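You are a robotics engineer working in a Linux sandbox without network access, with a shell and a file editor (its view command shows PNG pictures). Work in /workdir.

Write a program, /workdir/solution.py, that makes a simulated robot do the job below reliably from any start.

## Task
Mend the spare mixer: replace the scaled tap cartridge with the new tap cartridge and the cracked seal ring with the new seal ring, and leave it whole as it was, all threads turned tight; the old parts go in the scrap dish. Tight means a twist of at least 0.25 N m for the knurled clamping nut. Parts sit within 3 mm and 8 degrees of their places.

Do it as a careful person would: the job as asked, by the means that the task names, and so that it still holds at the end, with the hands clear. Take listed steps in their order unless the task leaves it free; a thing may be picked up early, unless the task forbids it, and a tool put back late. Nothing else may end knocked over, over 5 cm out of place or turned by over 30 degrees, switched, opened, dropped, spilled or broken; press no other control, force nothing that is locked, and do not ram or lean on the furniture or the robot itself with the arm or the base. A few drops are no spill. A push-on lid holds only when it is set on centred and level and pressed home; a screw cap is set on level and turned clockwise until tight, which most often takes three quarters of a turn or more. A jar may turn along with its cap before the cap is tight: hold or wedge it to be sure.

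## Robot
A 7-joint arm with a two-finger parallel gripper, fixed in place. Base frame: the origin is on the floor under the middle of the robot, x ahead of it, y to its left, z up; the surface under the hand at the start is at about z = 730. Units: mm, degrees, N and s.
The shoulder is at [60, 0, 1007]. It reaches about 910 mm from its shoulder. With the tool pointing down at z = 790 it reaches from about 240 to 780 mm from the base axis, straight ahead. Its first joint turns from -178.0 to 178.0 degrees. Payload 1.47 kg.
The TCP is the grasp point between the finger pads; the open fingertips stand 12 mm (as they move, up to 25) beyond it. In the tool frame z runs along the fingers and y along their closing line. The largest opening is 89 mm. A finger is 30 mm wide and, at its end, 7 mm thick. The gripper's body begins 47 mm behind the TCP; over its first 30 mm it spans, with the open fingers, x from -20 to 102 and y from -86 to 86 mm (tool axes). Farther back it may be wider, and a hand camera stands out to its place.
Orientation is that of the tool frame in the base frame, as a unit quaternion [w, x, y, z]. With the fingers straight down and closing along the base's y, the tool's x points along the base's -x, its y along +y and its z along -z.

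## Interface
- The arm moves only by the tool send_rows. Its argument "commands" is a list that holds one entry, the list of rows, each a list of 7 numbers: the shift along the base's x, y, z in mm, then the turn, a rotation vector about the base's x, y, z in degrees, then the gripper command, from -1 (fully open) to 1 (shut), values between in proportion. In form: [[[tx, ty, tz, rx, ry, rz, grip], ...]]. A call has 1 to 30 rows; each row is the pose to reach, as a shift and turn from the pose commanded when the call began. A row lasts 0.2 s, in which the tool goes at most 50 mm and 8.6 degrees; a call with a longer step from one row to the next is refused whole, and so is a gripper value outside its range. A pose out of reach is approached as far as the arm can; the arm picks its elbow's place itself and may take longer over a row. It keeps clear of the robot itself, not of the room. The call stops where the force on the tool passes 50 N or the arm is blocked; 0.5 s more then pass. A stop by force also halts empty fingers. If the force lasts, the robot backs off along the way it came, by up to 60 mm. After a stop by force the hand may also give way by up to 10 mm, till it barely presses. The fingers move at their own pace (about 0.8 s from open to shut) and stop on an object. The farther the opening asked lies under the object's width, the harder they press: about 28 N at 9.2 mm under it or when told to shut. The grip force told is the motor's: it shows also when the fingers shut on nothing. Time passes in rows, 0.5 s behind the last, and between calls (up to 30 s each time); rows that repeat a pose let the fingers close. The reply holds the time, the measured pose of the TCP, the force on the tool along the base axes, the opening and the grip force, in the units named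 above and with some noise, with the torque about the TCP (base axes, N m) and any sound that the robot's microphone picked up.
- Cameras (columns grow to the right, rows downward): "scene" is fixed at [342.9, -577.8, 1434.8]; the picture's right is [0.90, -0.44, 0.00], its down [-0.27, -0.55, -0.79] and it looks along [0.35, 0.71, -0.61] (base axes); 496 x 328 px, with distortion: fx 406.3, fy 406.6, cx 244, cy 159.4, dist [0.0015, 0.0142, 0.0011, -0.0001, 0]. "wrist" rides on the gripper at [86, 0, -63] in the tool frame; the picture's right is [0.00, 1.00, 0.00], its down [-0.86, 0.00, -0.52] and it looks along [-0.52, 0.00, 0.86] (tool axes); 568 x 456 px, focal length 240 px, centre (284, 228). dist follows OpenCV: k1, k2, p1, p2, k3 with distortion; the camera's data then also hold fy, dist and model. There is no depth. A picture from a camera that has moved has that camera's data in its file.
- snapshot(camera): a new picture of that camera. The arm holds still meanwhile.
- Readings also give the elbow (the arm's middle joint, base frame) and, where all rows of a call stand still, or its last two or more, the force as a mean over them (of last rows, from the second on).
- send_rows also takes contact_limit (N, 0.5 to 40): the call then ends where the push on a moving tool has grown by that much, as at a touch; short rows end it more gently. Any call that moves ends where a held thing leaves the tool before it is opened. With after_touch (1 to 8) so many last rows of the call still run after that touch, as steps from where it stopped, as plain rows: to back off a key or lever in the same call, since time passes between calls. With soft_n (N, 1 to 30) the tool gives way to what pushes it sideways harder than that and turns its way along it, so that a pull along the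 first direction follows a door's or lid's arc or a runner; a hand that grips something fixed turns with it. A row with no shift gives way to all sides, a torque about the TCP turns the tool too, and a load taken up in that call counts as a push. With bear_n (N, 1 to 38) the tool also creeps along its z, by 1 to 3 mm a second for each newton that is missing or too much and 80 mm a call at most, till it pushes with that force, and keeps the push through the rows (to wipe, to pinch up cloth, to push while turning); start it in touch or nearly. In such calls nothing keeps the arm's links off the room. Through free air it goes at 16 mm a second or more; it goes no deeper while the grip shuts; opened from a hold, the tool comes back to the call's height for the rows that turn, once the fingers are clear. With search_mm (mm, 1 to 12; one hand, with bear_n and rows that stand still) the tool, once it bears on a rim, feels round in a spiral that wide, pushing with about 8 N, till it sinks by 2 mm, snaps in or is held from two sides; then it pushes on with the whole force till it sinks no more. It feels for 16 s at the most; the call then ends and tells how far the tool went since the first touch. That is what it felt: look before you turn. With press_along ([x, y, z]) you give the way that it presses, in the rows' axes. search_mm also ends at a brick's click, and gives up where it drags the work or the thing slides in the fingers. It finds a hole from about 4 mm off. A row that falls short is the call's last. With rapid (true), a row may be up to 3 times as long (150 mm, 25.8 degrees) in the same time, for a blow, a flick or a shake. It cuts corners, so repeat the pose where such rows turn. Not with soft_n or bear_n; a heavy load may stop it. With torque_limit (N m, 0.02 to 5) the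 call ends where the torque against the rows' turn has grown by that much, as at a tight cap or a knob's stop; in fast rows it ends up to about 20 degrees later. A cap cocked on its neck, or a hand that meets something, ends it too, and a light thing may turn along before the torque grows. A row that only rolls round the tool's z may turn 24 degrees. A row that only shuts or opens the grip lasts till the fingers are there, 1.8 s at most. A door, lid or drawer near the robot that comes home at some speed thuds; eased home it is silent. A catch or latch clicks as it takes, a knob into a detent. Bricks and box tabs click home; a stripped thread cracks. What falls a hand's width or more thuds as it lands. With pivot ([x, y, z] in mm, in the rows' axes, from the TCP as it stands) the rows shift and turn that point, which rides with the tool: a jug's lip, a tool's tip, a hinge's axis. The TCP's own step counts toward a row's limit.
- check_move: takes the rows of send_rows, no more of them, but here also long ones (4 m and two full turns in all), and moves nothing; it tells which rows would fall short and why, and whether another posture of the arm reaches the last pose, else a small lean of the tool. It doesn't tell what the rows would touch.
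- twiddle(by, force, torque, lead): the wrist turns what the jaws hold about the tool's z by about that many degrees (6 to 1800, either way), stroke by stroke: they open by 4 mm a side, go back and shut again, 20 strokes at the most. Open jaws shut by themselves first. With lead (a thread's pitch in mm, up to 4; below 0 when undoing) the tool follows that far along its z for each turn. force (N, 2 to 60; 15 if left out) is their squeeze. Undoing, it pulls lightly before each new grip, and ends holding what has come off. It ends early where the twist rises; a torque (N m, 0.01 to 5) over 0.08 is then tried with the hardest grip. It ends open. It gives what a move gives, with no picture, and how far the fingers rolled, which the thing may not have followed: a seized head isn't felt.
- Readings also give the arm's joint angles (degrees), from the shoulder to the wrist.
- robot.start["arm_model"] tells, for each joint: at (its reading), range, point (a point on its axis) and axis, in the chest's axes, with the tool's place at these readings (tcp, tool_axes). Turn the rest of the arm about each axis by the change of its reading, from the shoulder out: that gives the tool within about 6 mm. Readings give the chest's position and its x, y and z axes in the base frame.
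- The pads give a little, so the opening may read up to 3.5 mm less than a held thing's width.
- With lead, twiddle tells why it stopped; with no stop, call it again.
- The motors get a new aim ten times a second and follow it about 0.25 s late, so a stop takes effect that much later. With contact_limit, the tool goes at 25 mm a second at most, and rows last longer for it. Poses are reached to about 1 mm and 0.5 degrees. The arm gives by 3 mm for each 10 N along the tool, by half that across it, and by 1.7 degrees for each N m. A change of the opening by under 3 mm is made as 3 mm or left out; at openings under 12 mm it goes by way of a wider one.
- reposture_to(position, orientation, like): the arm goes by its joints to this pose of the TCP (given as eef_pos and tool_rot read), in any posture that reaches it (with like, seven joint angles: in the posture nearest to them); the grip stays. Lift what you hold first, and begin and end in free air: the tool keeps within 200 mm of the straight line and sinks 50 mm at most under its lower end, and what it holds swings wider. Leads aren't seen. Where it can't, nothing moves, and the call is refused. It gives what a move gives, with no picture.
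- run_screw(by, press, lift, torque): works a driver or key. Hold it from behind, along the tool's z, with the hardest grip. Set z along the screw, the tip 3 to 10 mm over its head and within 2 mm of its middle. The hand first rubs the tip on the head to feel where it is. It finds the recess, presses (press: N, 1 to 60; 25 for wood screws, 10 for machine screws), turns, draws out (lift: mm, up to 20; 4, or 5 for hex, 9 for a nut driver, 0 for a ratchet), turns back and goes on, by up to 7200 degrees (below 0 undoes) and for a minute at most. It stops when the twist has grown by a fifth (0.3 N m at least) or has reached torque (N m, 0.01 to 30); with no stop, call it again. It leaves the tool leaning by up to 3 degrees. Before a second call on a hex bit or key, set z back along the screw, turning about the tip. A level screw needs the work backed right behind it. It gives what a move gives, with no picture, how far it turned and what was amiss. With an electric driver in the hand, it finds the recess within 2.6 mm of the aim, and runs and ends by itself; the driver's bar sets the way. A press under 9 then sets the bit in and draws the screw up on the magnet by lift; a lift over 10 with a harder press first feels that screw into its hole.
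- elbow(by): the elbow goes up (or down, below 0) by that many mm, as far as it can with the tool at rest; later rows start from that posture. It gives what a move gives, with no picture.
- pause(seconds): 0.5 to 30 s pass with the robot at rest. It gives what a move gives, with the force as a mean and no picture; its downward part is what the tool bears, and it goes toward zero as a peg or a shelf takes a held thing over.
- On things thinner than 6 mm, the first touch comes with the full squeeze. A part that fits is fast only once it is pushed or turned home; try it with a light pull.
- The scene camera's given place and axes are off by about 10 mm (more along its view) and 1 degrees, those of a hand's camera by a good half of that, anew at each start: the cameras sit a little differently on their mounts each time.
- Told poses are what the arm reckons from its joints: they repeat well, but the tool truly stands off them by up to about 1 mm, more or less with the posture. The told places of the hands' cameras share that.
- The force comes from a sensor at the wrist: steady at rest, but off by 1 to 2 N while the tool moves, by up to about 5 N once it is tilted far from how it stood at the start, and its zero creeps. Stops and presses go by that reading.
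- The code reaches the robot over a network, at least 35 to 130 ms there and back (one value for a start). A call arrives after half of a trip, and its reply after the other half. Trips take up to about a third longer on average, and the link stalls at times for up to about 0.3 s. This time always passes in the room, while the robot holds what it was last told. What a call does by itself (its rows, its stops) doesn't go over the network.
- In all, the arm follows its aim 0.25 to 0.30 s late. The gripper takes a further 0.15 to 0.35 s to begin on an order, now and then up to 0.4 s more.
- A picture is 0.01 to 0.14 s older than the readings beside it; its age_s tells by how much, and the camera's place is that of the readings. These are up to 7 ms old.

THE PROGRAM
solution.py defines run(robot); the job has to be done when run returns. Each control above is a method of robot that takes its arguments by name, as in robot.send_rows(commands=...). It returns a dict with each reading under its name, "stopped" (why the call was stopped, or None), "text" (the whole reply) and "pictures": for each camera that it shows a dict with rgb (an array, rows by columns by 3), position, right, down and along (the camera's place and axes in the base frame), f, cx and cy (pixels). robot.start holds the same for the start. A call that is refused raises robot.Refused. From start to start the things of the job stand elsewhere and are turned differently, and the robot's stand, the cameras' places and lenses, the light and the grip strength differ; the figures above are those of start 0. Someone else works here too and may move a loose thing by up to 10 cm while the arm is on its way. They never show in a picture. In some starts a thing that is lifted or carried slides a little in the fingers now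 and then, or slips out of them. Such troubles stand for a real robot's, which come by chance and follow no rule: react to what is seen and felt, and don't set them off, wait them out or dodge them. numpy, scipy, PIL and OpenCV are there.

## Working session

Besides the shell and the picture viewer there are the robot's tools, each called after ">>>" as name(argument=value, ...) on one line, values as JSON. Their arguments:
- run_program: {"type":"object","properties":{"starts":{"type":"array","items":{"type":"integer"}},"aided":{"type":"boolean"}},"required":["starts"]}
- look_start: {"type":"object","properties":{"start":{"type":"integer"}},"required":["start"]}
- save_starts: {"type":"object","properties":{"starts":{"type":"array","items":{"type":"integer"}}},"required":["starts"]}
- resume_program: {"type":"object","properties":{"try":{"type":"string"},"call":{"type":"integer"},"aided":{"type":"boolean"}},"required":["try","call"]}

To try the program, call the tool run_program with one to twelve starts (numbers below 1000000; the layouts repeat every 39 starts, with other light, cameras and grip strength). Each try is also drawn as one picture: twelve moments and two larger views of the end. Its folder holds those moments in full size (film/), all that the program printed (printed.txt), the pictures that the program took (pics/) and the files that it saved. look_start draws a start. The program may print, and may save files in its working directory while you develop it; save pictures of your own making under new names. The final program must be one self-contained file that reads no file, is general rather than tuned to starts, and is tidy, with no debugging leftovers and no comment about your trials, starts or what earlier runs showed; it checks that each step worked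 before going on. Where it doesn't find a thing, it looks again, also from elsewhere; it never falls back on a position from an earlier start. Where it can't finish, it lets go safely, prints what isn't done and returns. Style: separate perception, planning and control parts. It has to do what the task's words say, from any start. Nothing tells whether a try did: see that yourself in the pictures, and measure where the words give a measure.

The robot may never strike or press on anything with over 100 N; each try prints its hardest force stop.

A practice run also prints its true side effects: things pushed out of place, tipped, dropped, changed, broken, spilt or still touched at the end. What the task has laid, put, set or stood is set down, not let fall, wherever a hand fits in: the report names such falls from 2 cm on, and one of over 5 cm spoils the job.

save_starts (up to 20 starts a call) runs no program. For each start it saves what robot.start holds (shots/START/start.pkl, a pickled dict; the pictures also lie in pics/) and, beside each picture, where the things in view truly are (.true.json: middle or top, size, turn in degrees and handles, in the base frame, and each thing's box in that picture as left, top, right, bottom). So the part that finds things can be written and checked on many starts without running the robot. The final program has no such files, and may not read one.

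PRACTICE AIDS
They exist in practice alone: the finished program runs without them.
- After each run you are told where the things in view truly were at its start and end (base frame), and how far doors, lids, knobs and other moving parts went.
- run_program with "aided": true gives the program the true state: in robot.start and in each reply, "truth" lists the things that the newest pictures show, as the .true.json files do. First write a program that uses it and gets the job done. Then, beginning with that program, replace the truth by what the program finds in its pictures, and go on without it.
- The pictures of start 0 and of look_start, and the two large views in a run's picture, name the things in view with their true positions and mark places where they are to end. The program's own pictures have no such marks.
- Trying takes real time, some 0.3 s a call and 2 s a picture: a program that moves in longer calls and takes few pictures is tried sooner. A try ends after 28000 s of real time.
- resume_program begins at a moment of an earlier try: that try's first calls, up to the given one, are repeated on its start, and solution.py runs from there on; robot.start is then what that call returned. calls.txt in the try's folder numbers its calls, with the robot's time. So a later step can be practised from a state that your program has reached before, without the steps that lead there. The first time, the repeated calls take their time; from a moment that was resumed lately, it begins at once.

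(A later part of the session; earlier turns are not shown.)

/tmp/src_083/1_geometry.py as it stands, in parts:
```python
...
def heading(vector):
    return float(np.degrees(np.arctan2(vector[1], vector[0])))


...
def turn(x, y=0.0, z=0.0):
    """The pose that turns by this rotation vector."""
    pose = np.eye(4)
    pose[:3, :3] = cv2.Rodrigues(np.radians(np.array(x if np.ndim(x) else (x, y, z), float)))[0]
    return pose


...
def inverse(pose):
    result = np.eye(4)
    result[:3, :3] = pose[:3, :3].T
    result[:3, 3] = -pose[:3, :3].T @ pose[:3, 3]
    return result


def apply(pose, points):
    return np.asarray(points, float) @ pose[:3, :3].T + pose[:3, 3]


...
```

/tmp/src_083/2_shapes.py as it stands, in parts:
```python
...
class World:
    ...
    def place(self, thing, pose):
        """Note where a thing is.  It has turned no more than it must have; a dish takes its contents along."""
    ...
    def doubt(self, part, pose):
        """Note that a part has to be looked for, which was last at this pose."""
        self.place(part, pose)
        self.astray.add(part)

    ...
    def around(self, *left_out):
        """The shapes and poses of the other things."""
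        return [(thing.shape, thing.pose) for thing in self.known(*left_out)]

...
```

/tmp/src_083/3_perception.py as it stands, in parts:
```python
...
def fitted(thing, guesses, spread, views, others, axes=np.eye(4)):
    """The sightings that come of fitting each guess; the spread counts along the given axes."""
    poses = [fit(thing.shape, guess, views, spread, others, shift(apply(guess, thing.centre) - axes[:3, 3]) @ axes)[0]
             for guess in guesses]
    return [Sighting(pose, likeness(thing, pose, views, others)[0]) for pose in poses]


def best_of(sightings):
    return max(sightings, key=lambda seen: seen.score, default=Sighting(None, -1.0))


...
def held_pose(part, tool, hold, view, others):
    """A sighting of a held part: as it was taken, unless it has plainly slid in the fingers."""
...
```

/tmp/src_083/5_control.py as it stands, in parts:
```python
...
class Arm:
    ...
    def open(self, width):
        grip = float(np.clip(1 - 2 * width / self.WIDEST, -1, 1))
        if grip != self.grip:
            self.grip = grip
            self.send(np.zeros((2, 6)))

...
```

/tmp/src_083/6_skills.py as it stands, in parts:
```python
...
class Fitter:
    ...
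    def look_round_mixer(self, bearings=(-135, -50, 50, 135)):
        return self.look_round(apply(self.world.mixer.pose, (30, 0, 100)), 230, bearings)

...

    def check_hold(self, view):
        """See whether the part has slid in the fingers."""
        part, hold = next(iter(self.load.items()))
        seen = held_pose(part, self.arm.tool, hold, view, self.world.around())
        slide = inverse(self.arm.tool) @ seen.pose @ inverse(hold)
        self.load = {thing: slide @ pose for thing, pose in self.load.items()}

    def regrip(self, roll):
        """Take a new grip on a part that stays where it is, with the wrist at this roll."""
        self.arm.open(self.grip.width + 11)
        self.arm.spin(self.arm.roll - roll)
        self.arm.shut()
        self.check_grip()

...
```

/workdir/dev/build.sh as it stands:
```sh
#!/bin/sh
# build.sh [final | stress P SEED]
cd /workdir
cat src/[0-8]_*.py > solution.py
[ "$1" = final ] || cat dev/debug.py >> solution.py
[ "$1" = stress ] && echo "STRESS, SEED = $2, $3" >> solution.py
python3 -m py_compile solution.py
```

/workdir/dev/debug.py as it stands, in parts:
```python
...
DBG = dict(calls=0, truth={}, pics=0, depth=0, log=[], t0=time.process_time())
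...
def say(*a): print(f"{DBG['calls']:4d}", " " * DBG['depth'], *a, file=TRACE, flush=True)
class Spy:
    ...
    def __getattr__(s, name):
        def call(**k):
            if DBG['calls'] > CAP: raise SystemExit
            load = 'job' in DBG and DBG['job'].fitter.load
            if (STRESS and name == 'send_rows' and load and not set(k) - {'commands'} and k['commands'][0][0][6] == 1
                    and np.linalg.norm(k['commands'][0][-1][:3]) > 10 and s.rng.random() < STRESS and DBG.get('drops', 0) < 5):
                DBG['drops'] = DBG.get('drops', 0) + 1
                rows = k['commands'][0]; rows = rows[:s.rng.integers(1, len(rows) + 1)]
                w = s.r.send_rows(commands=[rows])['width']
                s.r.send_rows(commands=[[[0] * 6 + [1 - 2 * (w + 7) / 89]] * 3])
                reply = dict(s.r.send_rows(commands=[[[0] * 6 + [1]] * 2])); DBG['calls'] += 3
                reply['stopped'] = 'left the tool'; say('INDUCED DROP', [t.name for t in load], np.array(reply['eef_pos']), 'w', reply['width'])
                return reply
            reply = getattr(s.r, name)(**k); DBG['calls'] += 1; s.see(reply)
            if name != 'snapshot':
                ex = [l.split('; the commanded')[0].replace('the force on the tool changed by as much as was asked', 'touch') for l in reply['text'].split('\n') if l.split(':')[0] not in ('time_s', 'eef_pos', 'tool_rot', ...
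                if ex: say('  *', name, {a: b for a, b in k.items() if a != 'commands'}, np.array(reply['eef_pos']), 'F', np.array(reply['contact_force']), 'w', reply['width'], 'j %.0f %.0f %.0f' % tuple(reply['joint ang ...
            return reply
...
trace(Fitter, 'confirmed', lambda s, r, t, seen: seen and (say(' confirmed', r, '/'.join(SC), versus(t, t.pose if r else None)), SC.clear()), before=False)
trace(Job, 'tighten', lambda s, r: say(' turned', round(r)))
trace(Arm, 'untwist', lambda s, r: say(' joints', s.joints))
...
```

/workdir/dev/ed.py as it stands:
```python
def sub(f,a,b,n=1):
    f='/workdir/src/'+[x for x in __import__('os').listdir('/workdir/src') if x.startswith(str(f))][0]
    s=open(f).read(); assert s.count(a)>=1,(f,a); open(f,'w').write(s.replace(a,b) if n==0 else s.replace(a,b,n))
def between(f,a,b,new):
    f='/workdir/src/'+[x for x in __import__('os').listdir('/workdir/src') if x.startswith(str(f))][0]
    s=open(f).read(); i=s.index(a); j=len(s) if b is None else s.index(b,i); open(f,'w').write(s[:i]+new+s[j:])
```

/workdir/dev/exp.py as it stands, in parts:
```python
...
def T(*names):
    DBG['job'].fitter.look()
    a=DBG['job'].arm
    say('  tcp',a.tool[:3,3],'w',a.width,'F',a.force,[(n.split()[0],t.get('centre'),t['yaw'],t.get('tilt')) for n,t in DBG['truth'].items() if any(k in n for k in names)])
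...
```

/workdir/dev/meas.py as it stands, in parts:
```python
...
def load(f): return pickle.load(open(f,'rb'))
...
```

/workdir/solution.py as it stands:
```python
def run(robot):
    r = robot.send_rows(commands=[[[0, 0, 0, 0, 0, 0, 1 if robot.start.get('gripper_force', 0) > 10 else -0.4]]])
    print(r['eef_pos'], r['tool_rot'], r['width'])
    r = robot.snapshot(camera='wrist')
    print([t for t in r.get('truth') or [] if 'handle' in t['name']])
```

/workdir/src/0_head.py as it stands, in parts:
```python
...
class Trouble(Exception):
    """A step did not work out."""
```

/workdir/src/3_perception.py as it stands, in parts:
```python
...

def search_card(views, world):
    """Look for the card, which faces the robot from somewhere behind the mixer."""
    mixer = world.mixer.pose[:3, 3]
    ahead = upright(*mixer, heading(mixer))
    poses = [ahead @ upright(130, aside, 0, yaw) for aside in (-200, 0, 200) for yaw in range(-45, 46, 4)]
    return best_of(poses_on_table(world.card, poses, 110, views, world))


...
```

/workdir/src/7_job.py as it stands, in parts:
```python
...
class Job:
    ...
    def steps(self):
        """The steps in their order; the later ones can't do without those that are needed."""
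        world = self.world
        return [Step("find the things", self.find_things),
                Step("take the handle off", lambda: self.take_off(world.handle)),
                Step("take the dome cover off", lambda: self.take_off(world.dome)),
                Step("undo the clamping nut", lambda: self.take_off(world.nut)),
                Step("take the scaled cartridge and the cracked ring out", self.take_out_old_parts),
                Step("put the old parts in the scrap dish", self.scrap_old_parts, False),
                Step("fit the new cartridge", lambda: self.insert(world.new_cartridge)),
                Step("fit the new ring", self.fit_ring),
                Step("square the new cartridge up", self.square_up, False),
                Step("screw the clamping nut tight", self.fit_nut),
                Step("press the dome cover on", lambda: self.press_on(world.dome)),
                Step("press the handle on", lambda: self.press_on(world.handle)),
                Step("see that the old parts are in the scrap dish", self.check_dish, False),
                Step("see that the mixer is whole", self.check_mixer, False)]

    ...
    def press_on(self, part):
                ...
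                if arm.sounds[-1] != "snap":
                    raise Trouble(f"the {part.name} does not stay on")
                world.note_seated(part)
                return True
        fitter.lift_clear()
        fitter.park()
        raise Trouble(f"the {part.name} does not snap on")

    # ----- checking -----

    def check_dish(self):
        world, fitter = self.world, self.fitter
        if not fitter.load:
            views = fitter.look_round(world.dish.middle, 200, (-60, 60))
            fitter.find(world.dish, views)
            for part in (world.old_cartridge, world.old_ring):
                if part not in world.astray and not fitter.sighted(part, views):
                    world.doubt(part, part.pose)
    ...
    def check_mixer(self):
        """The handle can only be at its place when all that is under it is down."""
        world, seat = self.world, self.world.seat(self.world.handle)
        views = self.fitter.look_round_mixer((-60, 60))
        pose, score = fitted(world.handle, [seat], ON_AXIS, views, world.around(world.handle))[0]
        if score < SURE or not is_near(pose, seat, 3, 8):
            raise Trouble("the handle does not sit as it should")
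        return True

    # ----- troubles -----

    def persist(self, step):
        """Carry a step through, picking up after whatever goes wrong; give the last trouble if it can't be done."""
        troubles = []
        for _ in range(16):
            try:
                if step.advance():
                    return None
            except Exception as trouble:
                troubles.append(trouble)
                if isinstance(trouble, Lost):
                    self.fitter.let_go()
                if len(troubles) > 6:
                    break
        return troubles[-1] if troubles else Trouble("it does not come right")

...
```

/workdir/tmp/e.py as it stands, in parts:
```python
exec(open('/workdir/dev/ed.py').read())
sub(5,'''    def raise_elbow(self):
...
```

```bash
cd /workdir; cp -r src /tmp/src_085; python - <<'E'
exec(open('dev/ed.py').read())
sub(3,'''def search_card(views, world):''','''def handle_near(handle, pose, spread, views, others):
    """A sighting of the handle at about this pose, from which its lever may have swung by some degrees."""
    return best_of(fitted(handle, [pose @ turn(0, 0, yaw) for yaw in range(-6, 7, 3)], spread, views, others))


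def search_card(views, world):''')
between(6,'''    def check_hold(self, view):''','''    def regrip(self, roll):''','''    def check_hold(self, view):
        """See whether the part has slid in the fingers; the handle also shows how far it has rolled."""
        (part, hold), others = next(iter(self.load.items())), self.world.around()
        pose = held_pose(part, self.arm.tool, hold, view, others).pose
        if part is self.world.handle:
            seen = handle_near(part, pose, ANYHOW, [view], others)
            if seen.score > SURE:
                pose = pose @ turn(0, 0, heading((inverse(pose) @ seen.pose)[:3, 0]))
        slide = inverse(self.arm.tool) @ pose @ inverse(hold)
        self.load = {thing: slide @ held for thing, held in self.load.items()}

''')
sub(7,'''lambda: self.press_on(world.handle)),''','''self.fit_handle),''')
sub(7,'''    # ----- checking -----
''','''    def fit_handle(self):
        """The handle has play on its stem; where it comes to sit askew, it is put on anew."""
        for _ in range(3):
            self.press_on(self.world.handle)
            if self.handle_offset() < 2:
                break
        return True

    # ----- checking -----

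    def handle_offset(self):
        """Look at the handle on the mixer; give how far its middle is from its place."""
        world, handle = self.world, self.world.handle
        views, seat = self.fitter.look_round_mixer((-60, 60)), world.seat(handle)
        pose, score = handle_near(handle, seat, ON_AXIS, views, world.around(handle))
        if score < SURE:
            world.doubt(handle, seat)
            raise Trouble("the handle is not seen in its place")
        handle.pose = pose
        return float(np.linalg.norm(handle.middle - apply(seat, handle.centre)))
''')
between(7,'''        world, seat = self.world, self.world.seat(self.world.handle)
''','''    # ----- troubles -----''','''        if self.handle_offset() > 3:
            raise Trouble("the handle does not sit as it should")
        return True

''')
E
grep -n "def retrieve" -A36 src/6_skills.py; grep -n "def found_by_mixer" -A30 src/6_skills.py; grep -n "def look_round_mixer" -A8 src/6_skills.py; cat tmp/e2.py
```

```text
198:    def retrieve(self, part):
199-        """Find a part that is astray: round its cartridge, on the mixer, or on the table."""
200-        world, cartridge = self.world, self.world.partner(part)
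201-        if part not in world.astray:
202-            return
203-
204-        def fell_on(thing, height):
205-            away = part.last_place - thing.pose[:3, 3]
206-            return away[2] > height and np.hypot(*away[:2]) < 100
207-        if (cartridge and cartridge.pose is not None and tilt_of(cartridge.pose) < 20
208-                and fell_on(cartridge, 0) and self.found_on_cartridge(part, cartridge)):
209-            return
210-        if not (fell_on(world.mixer, 90) and self.found_by_mixer(part)):
211-            try:
212-                self.find(part)
213-            except Trouble:
214-                if not self.found_by_mixer(part):
215-                    raise
216-
217-    # ----- taking -----
218-
219-    def check_grip(self):
220-        if self.load and self.arm.width < max(self.grip.width - 5, 1.5):
221-            raise Lost("the fingers are empty")
222-
223-    def grasp(self, part, grip, tool):
224-        """Close the fingers on a part that is known to be where the tool pose expects it."""
225-        entry = backed_off(tool, part, grip.opening)
226-        self.arm.open(grip.opening)
227-        self.go(entry)
228-        self.arm.feel(tool, 5, 3.0)
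229-        if self.arm.is_at(tool, 4.5):
230-            self.arm.shut()
231-            if abs(self.arm.width - grip.width) < 3.5:
232-                self.load, self.grip, part.pose = {part: hold_of(part, grip, self.arm.tool)}, grip, None
233-                self.shoves[part] = 0
234-                return
178:    def found_by_mixer(self, part):
179-        """Look for a part on top of the mixer and round its foot, and tell whether it is there."""
180-        world = self.world
181-        yaw = heading((world.mixer.pose if part.pose is None else part.pose)[:3, 0])
182-        views = self.look_round(apply(world.mixer.pose, (0, 0, 130)), 190, (-100, 0, 100))
183-        part.pose = None
184-        if world.partner(part) and ring_is_seated(world.mixer, views):
185-            world.note_seated(part)
186-            return True
187-        above, below = pose_on_mixer(part, yaw, views, world), best_of(locate(part, views, world, HINT))
188-        if below.score > above.score and self.confirmed(part, below):
189-            return True
190-        if world.partner(part):
191-            there = above.score >= SURE and apart(above.pose, world.seat(part)) >= 4
192-        else:
193-            there = above.score >= HINT
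194-        if there:
195-            world.place(part, above.pose)
196-        return there
197-
198-    def retrieve(self, part):
199-        """Find a part that is astray: round its cartridge, on the mixer, or on the table."""
200-        world, cartridge = self.world, self.world.partner(part)
201-        if part not in world.astray:
202-            return
203-
204-        def fell_on(thing, height):
205-            away = part.last_place - thing.pose[:3, 3]
206-            return away[2] > height and np.hypot(*away[:2]) < 100
207-        if (cartridge and cartridge.pose is not None and tilt_of(cartridge.pose) < 20
208-                and fell_on(cartridge, 0) and self.found_on_cartridge(part, cartridge)):
60:    def look_round_mixer(self, bearings=(-135, -50, 50, 135)):
61-        return self.look_round(apply(self.world.mixer.pose, (30, 0, 100)), 230, bearings)
62-
63-    # ----- finding -----
64-
65-    def survey(self):
66-        """Find the mixer from high up, then from close by, and then the card behind it."""
67-        world, arm, camera = self.world, self.arm, self.camera
68-        middle = heading(self.first_sight[1][:3, 3]) / 2
CAP=150
def exp(job,f,arm,world):
    for t in (world.nut,world.dome,world.handle): pass
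    for s in job.steps()[FROM:TO]:
        say('STEP',s.words, job.persist(s))
    T('ring','handle')
```

```bash
cd /workdir; python - <<'E'
exec(open('dev/ed.py').read())
sub(7,'''        handle.pose = pose
        return float''','''        world.place(handle, pose)
        return float''')
E
sed -i "s/^trace(Job, 'tighten'/trace(Job, 'handle_offset', lambda s, r: say(' offset %.1f' % r, versus(s.world.handle, s.world.handle.pose)))\nwrapf('handle_near', lambda r, t, h, p, *a: say('lever %.2f turned %.1f' % (r.score, heading((inverse(p) @ r.pose)[:3, 0]))))\n&/" dev/debug.py
cat > tmp/e3.py <<'E'
CAP=150
def exp(job,f,arm,world):
    job.handle_offset()
    for s in job.steps()[11:]:
        say('STEP',s.words, job.persist(s))
    T('handle')
E
python dev/exp.py 086_start177 255 tmp/e3.py
```

```text
(no output)
```

>>> resume_program(try="085_start177", call=291, aided=true)

```text
start 177: the program ran to its end; ended at 813 s after 56 calls; force stops 0; side effects: none; picture: runs/089_start177/film.png
truly, at the start (base frame, mm): new tap cartridge middle [678.0, 256.0, 764.0], turned -91.0 degrees; new seal ring middle [588.0, 128.0, 734.0], turned -146.0 degrees; dome cover middle [665.0, 107.0, 854.0], turned -90.0 degrees; tap handle middle [665.0, 68.0, 889.0], turned -90.0 degrees; scrap dish top [566.0, -169.0, 734.0], turned -119.0 degrees
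truly, at the end (base frame, mm): dome cover middle [665.0, 108.0, 854.0], turned -89.0 degrees; tap handle middle [665.0, 68.0, 889.0], turned -90.0 degrees; scaled tap cartridge middle [556.0, -181.0, 768.0], turned -89.0 degrees; cracked seal ring middle [557.0, -181.0, 738.0], turned -89.0 degrees; scrap dish top [566.0, -169.0, 734.0], turned -119.0 degrees; tap leaflet middle [874.0, 11.0, 863.0], turned -97.0 degrees; scrap dish middle [566.0, -169.0, 744.0], turned -119.0 degrees
```

```bash
cd /workdir; cut -c1-200 runs/089_start177/trace.txt | head -60
```

```text
   1  handle_offset
   5   lever 0.49 turned 4.7
   5   offset 3.3 [668.1  69.  888.4] yaw -85 tilt 1 | err [-0.9 -0.  -0.6] truth yaw -85 tilt 0
   5  press_on handle
   5   grasp handle
   9    held w 43.7 [665. 107. 902.] lean 1 j7 -51/-55
  11     * send_rows {'contact_limit': 8} [665.3 107.  932.1] F [ 0.6  0.  -1.6] w 43.7 j 1 12 -51 heard: pop
  11   set_on
  13    hold kept 0.34 [664.3  69.1 917.9] yaw -90 tilt 0 | err [-0.7  0.1 -0.1] truth yaw -90 tilt 0
  13    lever 0.41 turned 1.3
  14    lower_onto
  15       * send_rows {'contact_limit': 4.0} [665.4 106.9 903.4] F [0.5 0.2 0.3] w 43.7 j 2 11 -45 stopped in row 22: touch
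  15     lowered True [ 0.6 -0.2  1.2]
  18     * send_rows {'contact_limit': 38} [666.4 109.  894.2] F [-4.3 -0.8  3.7] w 43.3 j 2 11 -45 stopped in row 23: touch
  20   put
  23    hold SLID [-2.5  0.  -9.2] 0.49 [493.8  72.3 832.4] yaw -119 tilt 0 | err [-0.2  0.3 -0.6] truth yaw -119 tilt 1
  23    lever 0.49 turned 0.3
  26      * send_rows {'contact_limit': 3} [516.3 108.1 753.9] F [ 0.7  0.4 -0.1] w 43.3 j 5 8 -10 stopped in row 6: touch
  29     locate handle [29] 0.57 [497.7  73.8 743. ] yaw -116 tilt 0 | err [-0.3 -0.2  0. ] truth yaw -116 tilt 0 0.2s
  29   TROUBLE Trouble the handle does not snap on at [515.9 108.1 796.8] w 64.2
  29  press_on handle
  29   take handle
  29    transfer w 44 lean 0 roll -21 0.0s
  31     locate handle [31] 0.52 [497.5  74.1 743. ] yaw -116 tilt 0 | err [-0.5  0.1 -0. ] truth yaw -116 tilt 0 0.2s
  31    grasp handle
  34     held w 43.7 [514.3 108.8 756.1] lean 0 j7 -16/-20
  35   set_on
  37    hold kept 0.34 [664.2  68.5 918.3] yaw -90 tilt 0 | err [0.2 0.5 0.3] truth yaw -90 tilt 0
  37    lever 0.42 turned 1.4
  38    lower_onto
  39       * send_rows {'contact_limit': 4.0} [665.2 107.2 903.2] F [ 0.7  0.  -0.1] w 43.7 j 2 11 -45 stopped in row 22: touch
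  39     lowered True [0.5 0.1 1.1]
  40     * send_rows {'contact_limit': 28} [665.6 108.4 895.1] F [-9.7 -0.6 24.4] w 43.3 j 2 11 -45 heard: snap
  43  handle_offset
  47   lever 0.49 turned -0.1
  47   offset 0.5 [664.8  68.7 888.5] yaw -90 tilt 1 | err [-0.2  0.7 -0.5] truth yaw -90 tilt 0
  47  STEP press the handle on None
  47  check_dish
  51    locate scrap dish [49, 51] 0.54 [ 565.6 -169.7  743.7] yaw 61 tilt 0 | err [-0.4 -0.7  0. ] truth yaw -119 tilt 0 0.3s
  51   locate scaled cartridge [49, 51] 0.52 [ 557.1 -180.8  768. ] yaw -177 tilt 0 | err [ 1.1  0.2 -0. ] truth yaw -89 tilt 0 0.5s
  51   locate cracked ring [49, 51] 0.48 [ 556.4 -181.5  737. ] yaw 177 tilt 0 | err [-0.6 -0.5 -1. ] truth yaw -89 tilt 0 0.1s
  51   scrap_old_parts
  51  STEP see that the old parts are in the scrap dish None
  51  check_mixer
  51   handle_offset
  55    lever 0.48 turned -0.1
  55    offset 0.4 [664.7  68.6 888.6] yaw -90 tilt 0 | err [-0.3  0.6 -0.4] truth yaw -90 tilt 0
  55  STEP see that the mixer is whole None
  56    tcp [688.3  42.6 977.6] w 63.5 F [ 0.7  0.2 -0.2] [('tap', [665.0, 68.0, 889.0], -90.0, 0)]
  56  cpu 5 s, mem 134 MB
```

```bash
cd /workdir; grep -n "def feel" -A22 src/5_control.py; sed -i 's/                if ex: say/                if ex or DBG.get("all"): say/' dev/debug.py; cat > tmp/e3.py <<'E'
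CAP=150
def exp(job,f,arm,world):
    job.handle_offset()
    DBG['all']=1
    try: job.press_on(world.handle)
    except Trouble: pass
    T('handle')
E
python dev/exp.py 086_start177 255 tmp/e3.py; grep -h "does not snap" runs/0[5-8]*/trace.txt | wc -l;  grep -l "does not snap" runs/0[5-8]*/trace.txt; grep -h "contact_limit': 38" runs/0[6-8]*/trace.txt | wc -l
```

```text
84:    def feel(self, goal, limit, step=1.5):
85-        """Go straight to the goal but stop at a touch, and tell whether the way was free."""
86-        return self.move(line(self.aim, goal, step=step), contact_limit=limit)
87-
88-    def lift(self, height, step=5.0):
89-        return self.move(line(self.aim, shift(0, 0, height) @ self.aim, step=step))
90-
91-    def wriggle(self, height):
92-        """Go up while twisting to and fro."""
93-        self.send([(0, 0, rise, 0, 0, twist) for rise in np.linspace(0.2, 1, 5) * height
94-                   for twist in (6, 6, 0, -6, -6, 0)], contact_limit=25)
95-
96-    def open(self, width):
97-        grip = float(np.clip(1 - 2 * width / self.WIDEST, -1, 1))
98-        if grip != self.grip:
99-            self.grip = grip
100-            self.send(np.zeros((2, 6)))
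101-
102-    def shut(self):
103-        self.open(0)
104-
105-    def spin(self, angle, rise=0.0, step=20.0, **options):
106-        """Roll an upright tool, anticlockwise from above, and tell whether it went all the way."""
1
runs/089_start177/trace.txt
2
```

>>> resume_program(try="085_start177", call=291, aided=true)

```text
start 177: the program ran to its end; ended at 736 s after 20 calls; force stops 0; side effects: none; picture: runs/090_start177/film.png
truly, at the start (base frame, mm): new tap cartridge middle [678.0, 256.0, 764.0], turned -91.0 degrees; new seal ring middle [588.0, 128.0, 734.0], turned -146.0 degrees; dome cover middle [665.0, 107.0, 854.0], turned -90.0 degrees; tap handle middle [665.0, 68.0, 889.0], turned -90.0 degrees; scrap dish top [566.0, -169.0, 734.0], turned -119.0 degrees
truly, at the end (base frame, mm): dome cover middle [665.0, 107.0, 854.0], turned -89.0 degrees; tap handle middle [665.0, 68.0, 889.0], turned -90.0 degrees; scaled tap cartridge middle [556.0, -181.0, 768.0], turned -89.0 degrees; cracked seal ring middle [557.0, -181.0, 738.0], turned -89.0 degrees; tap leaflet middle [874.0, 11.0, 863.0], turned -97.0 degrees; scrap dish middle [566.0, -169.0, 744.0], turned -119.0 degrees
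```

```bash
cd /workdir; cut -c1-170 runs/090_start177/trace.txt | sed -n 4,30p
```

```text
   5  press_on handle
   5   grasp handle
   6      * send_rows {} [689.   43.2 977.2] F [ 0.6  0.3 -0.2] w 63.5 j 10 -9 61 
   7       * send_rows {} [664.6 107.  935.3] F [ 0.7  0.  -0.1] w 63.5 j 1 12 -51 
   8      * send_rows {'contact_limit': 5} [665.2 107.3 901.7] F [ 0.8  0.3 -0.2] w 63.5 j 1 12 -51 
   9      * send_rows {} [665.3 107.2 901.6] F [ 0.7  0.2 -0.1] w 43.7 j 1 12 -51 
   9    held w 43.7 [665.3 107.2 901.6] lean 1 j7 -51/-55
  10     * send_rows {} [665.2 107.3 901.7] F [  9.3   1.9 -17.9] w 43.7 j 1 12 -51 
  11     * send_rows {'contact_limit': 8} [665.  107.3 931.2] F [ 0.6  0.2 -1.6] w 43.7 j 1 12 -51 heard: pop
  11   set_on
  12       * send_rows {} [665.  106.9 931.2] F [ 0.7  0.4 -1.5] w 43.7 j 2 11 -46 
  13    hold kept 0.34 [664.7  68.3 918.4] yaw -90 tilt 0 | err [-0.3  0.3 -0.6] truth yaw -90 tilt 1
  13    lever 0.41 turned 1.4
  14       * send_rows {} [665.  107.1 931.2] F [ 0.8  0.2 -1.4] w 43.7 j 2 11 -45 
  14    lower_onto
  15       * send_rows {'contact_limit': 4.0} [665.6 107.2 903. ] F [0.8 0.  0.2] w 43.7 j 2 11 -45 stopped in row 22: touch
  15     lowered True [ 0.7 -0.1  1.2]
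  16     * send_rows {'contact_limit': 28} [666.  108.9 894.4] F [ 2.2  1.4 -0.2] w 43.3 j 2 11 -44 heard: snap | stopped in row 29: touch
  17     * send_rows {} [666.1 109.  894.4] F [ 2.   2.6 -0.6] w 43.3 j 2 11 -44 
  18     * send_rows {} [665.1 107.2 894.3] F [ 0.7  0.3 -0.3] w 63.5 j 2 11 -44 
  19     * send_rows {'contact_limit': 10} [664.9 106.9 928.1] F [ 0.7  0.3 -0.2] w 63.5 j 2 11 -45 
  20    tcp [664.9 106.9 928.1] w 63.5 F [ 0.7  0.3 -0.2] [('tap', [665.0, 68.0, 889.0], -90.0, 0)]
  20  cpu 1 s, mem 125 MB
```

```bash
cd /workdir; for d in runs/07[01]_* runs/08[0246]_*; do grep -B2 -E "contact_limit': (28|38)" $d/trace.txt | grep -E "lowered|contact_limit': (28|38)" | tail -2 | tr '\n' ' ' | sed -E "s/ +/ /g; s/\* send_rows//; s/'contact_limit'://; s/j [-0-9 ]+//; s/stopped in //" | cut -c1-150; echo; done | head -64
```

```text
 282 lowered True [ 0.5 -0. 1.1] 283  { 28} [615.1 58.7 894.2] F [1. 1.1 0.8] w 43.2 heard: snap | row 29: touch 

 268 lowered True [ 0.4 -0.4 1.2] 269  { 28} [715. 58.7 897.9] F [-0.4 -0.2 0.4] w 43.6 heard: snap | row 29: touch 

 253 lowered True [-0.1 -0.3 1.3] 254  { 28} [665.4 9. 894.9] F [-2.4 0.9 -2.4] w 43.2 heard: snap | row 28: touch 

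 290 lowered True [-0.4 0.1 1.2] 291  { 28} [615.2 -92.9 894.8] F [-7.2 1.3 25. ] w 43.1 heard: snap 

 288 lowered True [-0.3 -0.1 1.2] 289  { 28} [665.4 107.7 894.3] F [-11.2 -3.5 24.9] w 43.7 heard: snap 

 354 lowered True [ 0.5 -0.1 1.3] 355  { 28} [666. 109.8 894.6] F [-9.4 -0.6 23.3] w 43.6 heard: snap 

 309 lowered True [ 0.2 -0.3 1.3] 310  { 28} [666.2 61.1 894.9] F [-9.9 0.4 24.1] w 43.5 heard: snap 

 280 lowered True [ 0.5 -0.4 1.2] 281  { 28} [666.1 109.4 894.8] F [-11.2 -0.8 23.9] w 43.3 heard: snap 

 280 lowered True [ 0.3 -0.3 1.2] 281  { 28} [665.9 -40.9 894.7] F [-9.2 1.9 24.3] w 43.7 heard: snap 

 270 lowered True [0.1 0.1 1.2] 271  { 28} [614.9 7.7 901.3] F [-2.9 -0.2 -0.6] w 43.9 heard: snap | row 19: touch 

 357 lowered True [0.3 0.3 1.2] 358  { 28} [664.6 57.5 900.1] F [0.6 0.2 0.6] w 44.1 heard: snap | row 22: touch 

 259 lowered True [0.2 0.1 1. ] 260  { 28} [667.5 110. 852.7] F [-7.3 -0.1 21.2] w 53.7 heard: snap 

 357 lowered True [0.4 0.3 1.6] 358  { 28} [666.2 59.8 895.7] F [-10.1 -0.2 24.3] w 43.8 heard: snap 


 320 lowered True [ 0.5 -0.1 1.2] 321  { 28} [616.1 59.3 894.6] F [-11.7 0.3 24.5] w 43.6 heard: snap 

 375 lowered True [ 0.7 -0.2 1.4] 376  { 28} [614.8 9. 895.6] F [-0.5 0.2 -0.5] w 44.0 heard: snap | row 27: touch 

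 284 lowered True [ 0.1 -0.3 1. ] 285  { 28} [715. 58.2 895.7] F [-11.9 -0.6 25.1] w 43.6 heard: snap 

 292 lowered True [0.6 0.2 1. ] 293  { 28} [716.7 60.2 895. ] F [-13. -0.7 23.5] w 43.2 heard: snap 


 265 lowered True [ 0.5 -0. 1.2] 266  { 28} [665.4 108.6 895.4] F [-2.1 1.2 -1.9] w 43.7 heard: snap | row 26: touch 


 371 lowered True [0.3 0.3 1.2] 372  { 28} [666.6 159.7 895.5] F [-9.5 -0.8 23.7] w 43.5 heard: snap 

 304 lowered True [-0.3 -0.6 0.9] 305  { 28} [715.4 109.2 896. ] F [-10. 1. 23.] w 43.6 heard: snap 

 288 lowered True [0.3 0.1 1. ] 289  { 28} [616.6 59.1 895.6] F [1.5 0.3 0.9] w 43.2 heard: snap | row 27: touch 

 268 lowered True [-0. 0.1 1.2] 269  { 28} [616.2 60.1 894.6] F [-0.5 0.4 -0.4] w 43.2 heard: snap | row 29: touch 

 264 lowered True [0.2 0.3 0.9] 265  { 28} [615.8 60. 894. ] F [-1.9 2. 2.1] w 43.3 heard: snap | row 29: touch 

 265 lowered True [0.7 0.1 1.1] 266  { 28} [665.6 60.2 896.1] F [0. 1.3 1.4] w 43.0 heard: snap | row 29: touch 

 253 lowered True [0.1 0. 1.3] 254  { 28} [716.4 59.5 894.5] F [-11.2 0.1 23.2] w 43.2 heard: snap 

 260 lowered True [ 0.2 -0.5 1.1] 261  { 28} [665.8 160. 895.4] F [-10. -1.9 24.3] w 43.3 heard: snap 

 245 lowered True [0.1 0.3 0.9] 246  { 28} [614.9 -42.6 895.9] F [ 0. -0.2 -0.2] w 44.0 heard: snap | row 27: touch 

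 248 lowered True [ 0.5 -0. 1.1] 249  { 28} [615.6 8.8 897.3] F [-3.6 1.4 1.8] w 43.0 heard: snap | row 24: touch 

 321 lowered True [ 0.5 -0.1 1. ] 322  { 28} [715.1 8.5 898.1] F [-3.3 1. 1.2] w 43.2 heard: snap | row 29: touch 

 294 lowered True [0.5 0.1 1.5] 295  { 28} [615.6 108.8 894.6] F [ 1.1 1.5 -0.1] w 43.2 heard: snap | row 29: touch 

 275 lowered True [-0.5 0.7 0.7] 276  { 28} [667.1 111.5 894.3] F [-8.9 -1.4 23.3] w 43.1 heard: snap 
```

```bash
cd /workdir; grep -n "raise Lost" src/*.py; python - <<'E'
exec(open('dev/ed.py').read())
sub(7,'''                troubles.append(trouble)
''','''                print(f"Setback while trying to {step.words}: {trouble}.")
                troubles.append(trouble)
''')
E
dev/build.sh final; awk 'length>120' solution.py | wc -l; md5sum solution.py
```

```text
src/5_control.py:62:            raise Lost("the part slipped out of the fingers")
src/6_skills.py:221:            raise Lost("the fingers are empty")
src/6_skills.py:394:        raise Lost(f"there is no place to reach with the {part.name}")
src/7_job.py:77:        raise Lost("the clamping nut does not come off")
0
367edb102d4c658d1ac334e6ef3a6022  solution.py
```

>>> run_program(starts=[180,181,182,183,184,185,186,187,188,189,190,191], aided=false)

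```text
start 180: the program ran to its end; ended at 840 s after 331 calls; force stops 0; side effects: none; picture: runs/091_start180/film.png
truly, at the start (base frame, mm): new tap cartridge middle [459.0, 102.0, 764.0], turned 127.0 degrees; new seal ring middle [555.0, 231.0, 734.0], turned 136.0 degrees; dome cover middle [615.0, 8.0, 854.0], turned -90.0 degrees; tap handle middle [615.0, -31.0, 889.0], turned -90.0 degrees; scrap dish top [616.0, -257.0, 734.0], turned -78.0 degrees
truly, at the end (base frame, mm): dome cover middle [615.0, 8.0, 854.0], turned -92.0 degrees; tap handle middle [614.0, -31.0, 889.0], turned -91.0 degrees; scaled tap cartridge middle [619.0, -270.0, 768.0], turned 131.0 degrees; cracked seal ring middle [618.0, -270.0, 738.0], turned 134.0 degrees; scrap dish top [616.0, -257.0, 734.0], turned -78.0 degrees; tap leaflet middle [804.0, 76.0, 863.0], turned -100.0 degrees; scrap dish middle [616.0, -257.0, 744.0], turned -78.0 degrees
Setback while trying to press the handle on: the part slipped out of the fingers.
Setback while trying to press the handle on: the part slipped out of the fingers.
The mixer is mended.

start 181: the program ran to its end; ended at 787 s after 295 calls; force stops 0; side effects: none; picture: runs/091_start181/film.png
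truly, at the start (base frame, mm): new tap cartridge middle [716.0, 85.0, 764.0], turned -133.0 degrees; new seal ring middle [608.0, 111.0, 734.0], turned -93.0 degrees; dome cover middle [615.0, -42.0, 854.0], turned -90.0 degrees; tap handle middle [615.0, -81.0, 889.0], turned -90.0 degrees; scrap dish top [489.0, -301.0, 734.0], turned -100.0 degrees; scrap dish middle [489.0, -301.0, 744.0], turned -100.0 degrees
truly, at the end (base frame, mm): dome cover middle [615.0, -42.0, 854.0], turned -88.0 degrees; tap handle middle [614.0, -81.0, 889.0], turned -91.0 degrees; scaled tap cartridge middle [490.0, -285.0, 768.0], turned -131.0 degrees; cracked seal ring middle [491.0, -286.0, 738.0], turned -130.0 degrees; scrap dish top [489.0, -301.0, 734.0], turned -100.0 degrees; tap leaflet middle [875.0, -67.0, 863.0], turned -88.0 degrees; scrap dish middle [489.0, -301.0, 744.0], turned -100.0 degrees
The mixer is mended.

start 182: the program ran to its end; ended at 684 s after 271 calls; force stops 0; side effects: none; picture: runs/091_start182/film.png
truly, at the start (base frame, mm): new tap cartridge middle [607.0, 270.0, 764.0], turned 46.0 degrees; new seal ring middle [752.0, 168.0, 734.0], turned 146.0 degrees; dome cover middle [615.0, 8.0, 854.0], turned -90.0 degrees; tap handle middle [615.0, -31.0, 889.0], turned -90.0 degrees; scrap dish top [617.0, -253.0, 734.0], turned -130.0 degrees; scrap dish middle [617.0, -253.0, 744.0], turned -130.0 degrees
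truly, at the end (base frame, mm): dome cover middle [615.0, 8.0, 854.0], turned -88.0 degrees; tap handle middle [615.0, -31.0, 889.0], turned -90.0 degrees; scaled tap cartridge middle [609.0, -265.0, 768.0], turned 141.0 degrees; cracked seal ring middle [610.0, -265.0, 738.0], turned 138.0 degrees; scrap dish top [618.0, -254.0, 734.0], turned -130.0 degrees; tap leaflet middle [854.0, -111.0, 863.0], turned -95.0 degrees; scrap dish middle [618.0, -254.0, 744.0], turned -130.0 degrees
The mixer is mended.

start 183: the program ran to its end; ended at 679 s after 270 calls; force stops 0; side effects: none; picture: runs/091_start183/film.png
truly, at the start (base frame, mm): new tap cartridge middle [686.0, -3.0, 764.0], turned -124.0 degrees; new seal ring middle [481.0, 153.0, 734.0], turned -21.0 degrees; dome cover middle [615.0, 58.0, 854.0], turned -90.0 degrees; tap handle middle [615.0, 19.0, 889.0], turned -90.0 degrees; scrap dish top [503.0, -219.0, 734.0], turned -94.0 degrees; scrap dish middle [503.0, -219.0, 744.0], turned -94.0 degrees
truly, at the end (base frame, mm): dome cover middle [615.0, 58.0, 854.0], turned -95.0 degrees; tap handle middle [615.0, 19.0, 889.0], turned -89.0 degrees; scaled tap cartridge middle [503.0, -202.0, 768.0], turned -124.0 degrees; cracked seal ring middle [504.0, -203.0, 738.0], turned -119.0 degrees; scrap dish top [503.0, -219.0, 734.0], turned -94.0 degrees; tap leaflet middle [851.0, 104.0, 863.0], turned -92.0 degrees; scrap dish middle [503.0, -219.0, 744.0], turned -94.0 degrees
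The mixer is mended.

start 184: the program ran to its end; ended at 725 s after 291 calls; force stops 0; side effects: none; picture: runs/091_start184/film.png
truly, at the start (base frame, mm): new tap cartridge middle [694.0, 270.0, 764.0], turned 38.0 degrees; new seal ring middle [636.0, 6.0, 734.0], turned 111.0 degrees; dome cover middle [715.0, 58.0, 854.0], turned -90.0 degrees; tap handle middle [715.0, 19.0, 889.0], turned -90.0 degrees; scrap dish top [700.0, -193.0, 734.0], turned -127.0 degrees
truly, at the end (base frame, mm): dome cover middle [715.0, 58.0, 854.0], turned -83.0 degrees; tap handle middle [714.0, 19.0, 889.0], turned -91.0 degrees; scaled tap cartridge middle [690.0, -203.0, 768.0], turned 143.0 degrees; cracked seal ring middle [690.0, -203.0, 738.0], turned 144.0 degrees; scrap dish top [700.0, -193.0, 734.0], turned -127.0 degrees; tap leaflet middle [943.0, 14.0, 863.0], turned -82.0 degrees; scrap dish middle [700.0, -193.0, 744.0], turned -127.0 degrees
The mixer is mended.

start 185: the program ran to its end; ended at 658 s after 270 calls; force stops 0; side effects: none; picture: runs/091_start185/film.png
truly, at the start (base frame, mm): new tap cartridge middle [586.0, -108.0, 764.0], turned -120.0 degrees; new seal ring middle [465.0, 53.0, 734.0], turned 176.0 degrees; dome cover middle [665.0, 8.0, 854.0], turned -90.0 degrees; tap handle middle [665.0, -31.0, 889.0], turned -90.0 degrees; scrap dish top [655.0, -251.0, 734.0], turned -126.0 degrees
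truly, at the end (base frame, mm): dome cover middle [665.0, 8.0, 854.0], turned -89.0 degrees; tap handle middle [664.0, -31.0, 889.0], turned -92.0 degrees; scaled tap cartridge middle [645.0, -264.0, 768.0], turned -36.0 degrees; cracked seal ring middle [645.0, -265.0, 738.0], turned -39.0 degrees; scrap dish top [655.0, -251.0, 734.0], turned -126.0 degrees; tap leaflet middle [923.0, -61.0, 863.0], turned -89.0 degrees; scrap dish middle [655.0, -251.0, 744.0], turned -126.0 degrees
The mixer is mended.

start 186: the program ran to its end; ended at 834 s after 318 calls; force stops 0; side effects: none; picture: runs/091_start186/film.png
truly, at the start (base frame, mm): new tap cartridge middle [427.0, 128.0, 764.0], turned 115.0 degrees; new seal ring middle [706.0, -88.0, 734.0], turned -137.0 degrees; dome cover middle [615.0, -92.0, 854.0], turned -90.0 degrees; tap handle middle [615.0, -131.0, 889.0], turned -90.0 degrees; scrap dish top [618.0, -270.0, 734.0], turned -113.0 degrees
truly, at the end (base frame, mm): dome cover middle [615.0, -92.0, 854.0], turned -90.0 degrees; tap handle middle [615.0, -131.0, 889.0], turned -91.0 degrees; scaled tap cartridge middle [657.0, -238.0, 768.0], turned -114.0 degrees; cracked seal ring middle [607.0, -298.0, 738.0], turned 108.0 degrees; scrap dish top [619.0, -270.0, 734.0], turned -113.0 degrees; tap leaflet middle [869.0, -116.0, 863.0], turned -91.0 degrees; scrap dish middle [619.0, -270.0, 744.0], turned -113.0 degrees
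The mixer is mended.

start 187: the program ran to its end; ended at 690 s after 271 calls; force stops 0; side effects: none; picture: runs/091_start187/film.png
truly, at the start (base frame, mm): new tap cartridge middle [596.0, 93.0, 764.0], turned 15.0 degrees; new seal ring middle [652.0, 314.0, 734.0], turned -121.0 degrees; dome cover middle [665.0, 108.0, 854.0], turned -90.0 degrees; tap handle middle [665.0, 69.0, 889.0], turned -90.0 degrees; scrap dish top [630.0, -161.0, 734.0], turned -86.0 degrees
truly, at the end (base frame, mm): dome cover middle [665.0, 108.0, 854.0], turned -89.0 degrees; tap handle middle [665.0, 69.0, 889.0], turned -89.0 degrees; scaled tap cartridge middle [632.0, -174.0, 768.0], turned -147.0 degrees; cracked seal ring middle [632.0, -175.0, 738.0], turned -146.0 degrees; scrap dish top [630.0, -161.0, 734.0], turned -86.0 degrees; tap leaflet middle [848.0, 114.0, 863.0], turned -97.0 degrees; scrap dish middle [630.0, -161.0, 744.0], turned -86.0 degrees
The mixer is mended.

start 188: the program ran to its end; ended at 741 s after 298 calls; force stops 0; side effects: none; picture: runs/091_start188/film.png
truly, at the start (base frame, mm): new tap cartridge middle [721.0, 53.0, 764.0], turned -54.0 degrees; new seal ring middle [756.0, 127.0, 734.0], turned -33.0 degrees; dome cover middle [665.0, 108.0, 854.0], turned -90.0 degrees; tap handle middle [665.0, 69.0, 889.0], turned -90.0 degrees; scrap dish top [634.0, -247.0, 734.0], turned -119.0 degrees
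truly, at the end (base frame, mm): dome cover middle [665.0, 108.0, 854.0], turned -29.0 degrees; tap handle middle [665.0, 69.0, 889.0], turned -90.0 degrees; scaled tap cartridge middle [627.0, -259.0, 768.0], turned -178.0 degrees; cracked seal ring middle [626.0, -259.0, 738.0], turned -175.0 degrees; scrap dish top [634.0, -247.0, 734.0], turned -119.0 degrees; tap leaflet middle [909.0, 72.0, 863.0], turned -90.0 degrees; scrap dish middle [634.0, -247.0, 744.0], turned -119.0 degrees
Setback while trying to take the handle off: the part slipped out of the fingers.
Setback while trying to take the dome cover off: the part slipped out of the fingers.
The mixer is mended.

start 189: the program ran to its end; ended at 735 s after 295 calls; force stops 0; side effects: none; picture: runs/091_start189/film.png
truly, at the start (base frame, mm): new tap cartridge middle [719.0, 298.0, 764.0], turned 69.0 degrees; new seal ring middle [676.0, 204.0, 734.0], turned -155.0 degrees; dome cover middle [665.0, 58.0, 854.0], turned -90.0 degrees; tap handle middle [665.0, 19.0, 889.0], turned -90.0 degrees; scrap dish top [595.0, -177.0, 734.0], turned -98.0 degrees
truly, at the end (base frame, mm): dome cover middle [665.0, 58.0, 854.0], turned -88.0 degrees; tap handle middle [665.0, 19.0, 889.0], turned -90.0 degrees; scaled tap cartridge middle [591.0, -189.0, 768.0], turned -158.0 degrees; cracked seal ring middle [592.0, -190.0, 738.0], turned -154.0 degrees; scrap dish top [595.0, -177.0, 734.0], turned -98.0 degrees; tap leaflet middle [839.0, -83.0, 863.0], turned -92.0 degrees; scrap dish middle [595.0, -177.0, 744.0], turned -98.0 degrees
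The mixer is mended.

start 190: the program ran to its end; ended at 688 s after 272 calls; force stops 0; side effects: none; picture: runs/091_start190/film.png
truly, at the start (base frame, mm): new tap cartridge middle [743.0, 68.0, 764.0], turned 166.0 degrees; new seal ring middle [628.0, 282.0, 734.0], turned 148.0 degrees; dome cover middle [665.0, 108.0, 854.0], turned -90.0 degrees; tap handle middle [665.0, 69.0, 889.0], turned -90.0 degrees; scrap dish top [627.0, -106.0, 734.0], turned -114.0 degrees
truly, at the end (base frame, mm): dome cover middle [665.0, 108.0, 854.0], turned -90.0 degrees; tap handle middle [665.0, 69.0, 889.0], turned -90.0 degrees; scaled tap cartridge middle [622.0, -118.0, 768.0], turned -173.0 degrees; cracked seal ring middle [622.0, -119.0, 738.0], turned -175.0 degrees; scrap dish top [627.0, -106.0, 734.0], turned -114.0 degrees; tap leaflet middle [909.0, 165.0, 863.0], turned -88.0 degrees; scrap dish middle [627.0, -106.0, 744.0], turned -114.0 degrees
The mixer is mended.

start 191: the program ran to its end; ended at 684 s after 265 calls; force stops 0; side effects: none; picture: runs/091_start191/film.png
truly, at the start (base frame, mm): new tap cartridge middle [613.0, 142.0, 764.0], turned -52.0 degrees; new seal ring middle [724.0, 33.0, 734.0], turned -30.0 degrees; dome cover middle [665.0, -42.0, 854.0], turned -90.0 degrees; tap handle middle [665.0, -81.0, 889.0], turned -90.0 degrees; scrap dish top [551.0, -245.0, 734.0], turned -85.0 degrees
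truly, at the end (base frame, mm): dome cover middle [665.0, -42.0, 854.0], turned -89.0 degrees; tap handle middle [665.0, -81.0, 889.0], turned -90.0 degrees; scaled tap cartridge middle [554.0, -259.0, 768.0], turned 123.0 degrees; cracked seal ring middle [554.0, -258.0, 738.0], turned 124.0 degrees; scrap dish top [551.0, -245.0, 734.0], turned -85.0 degrees; tap leaflet middle [907.0, -130.0, 863.0], turned -88.0 degrees; scrap dish middle [551.0, -245.0, 744.0], turned -85.0 degrees
The mixer is mended.
```

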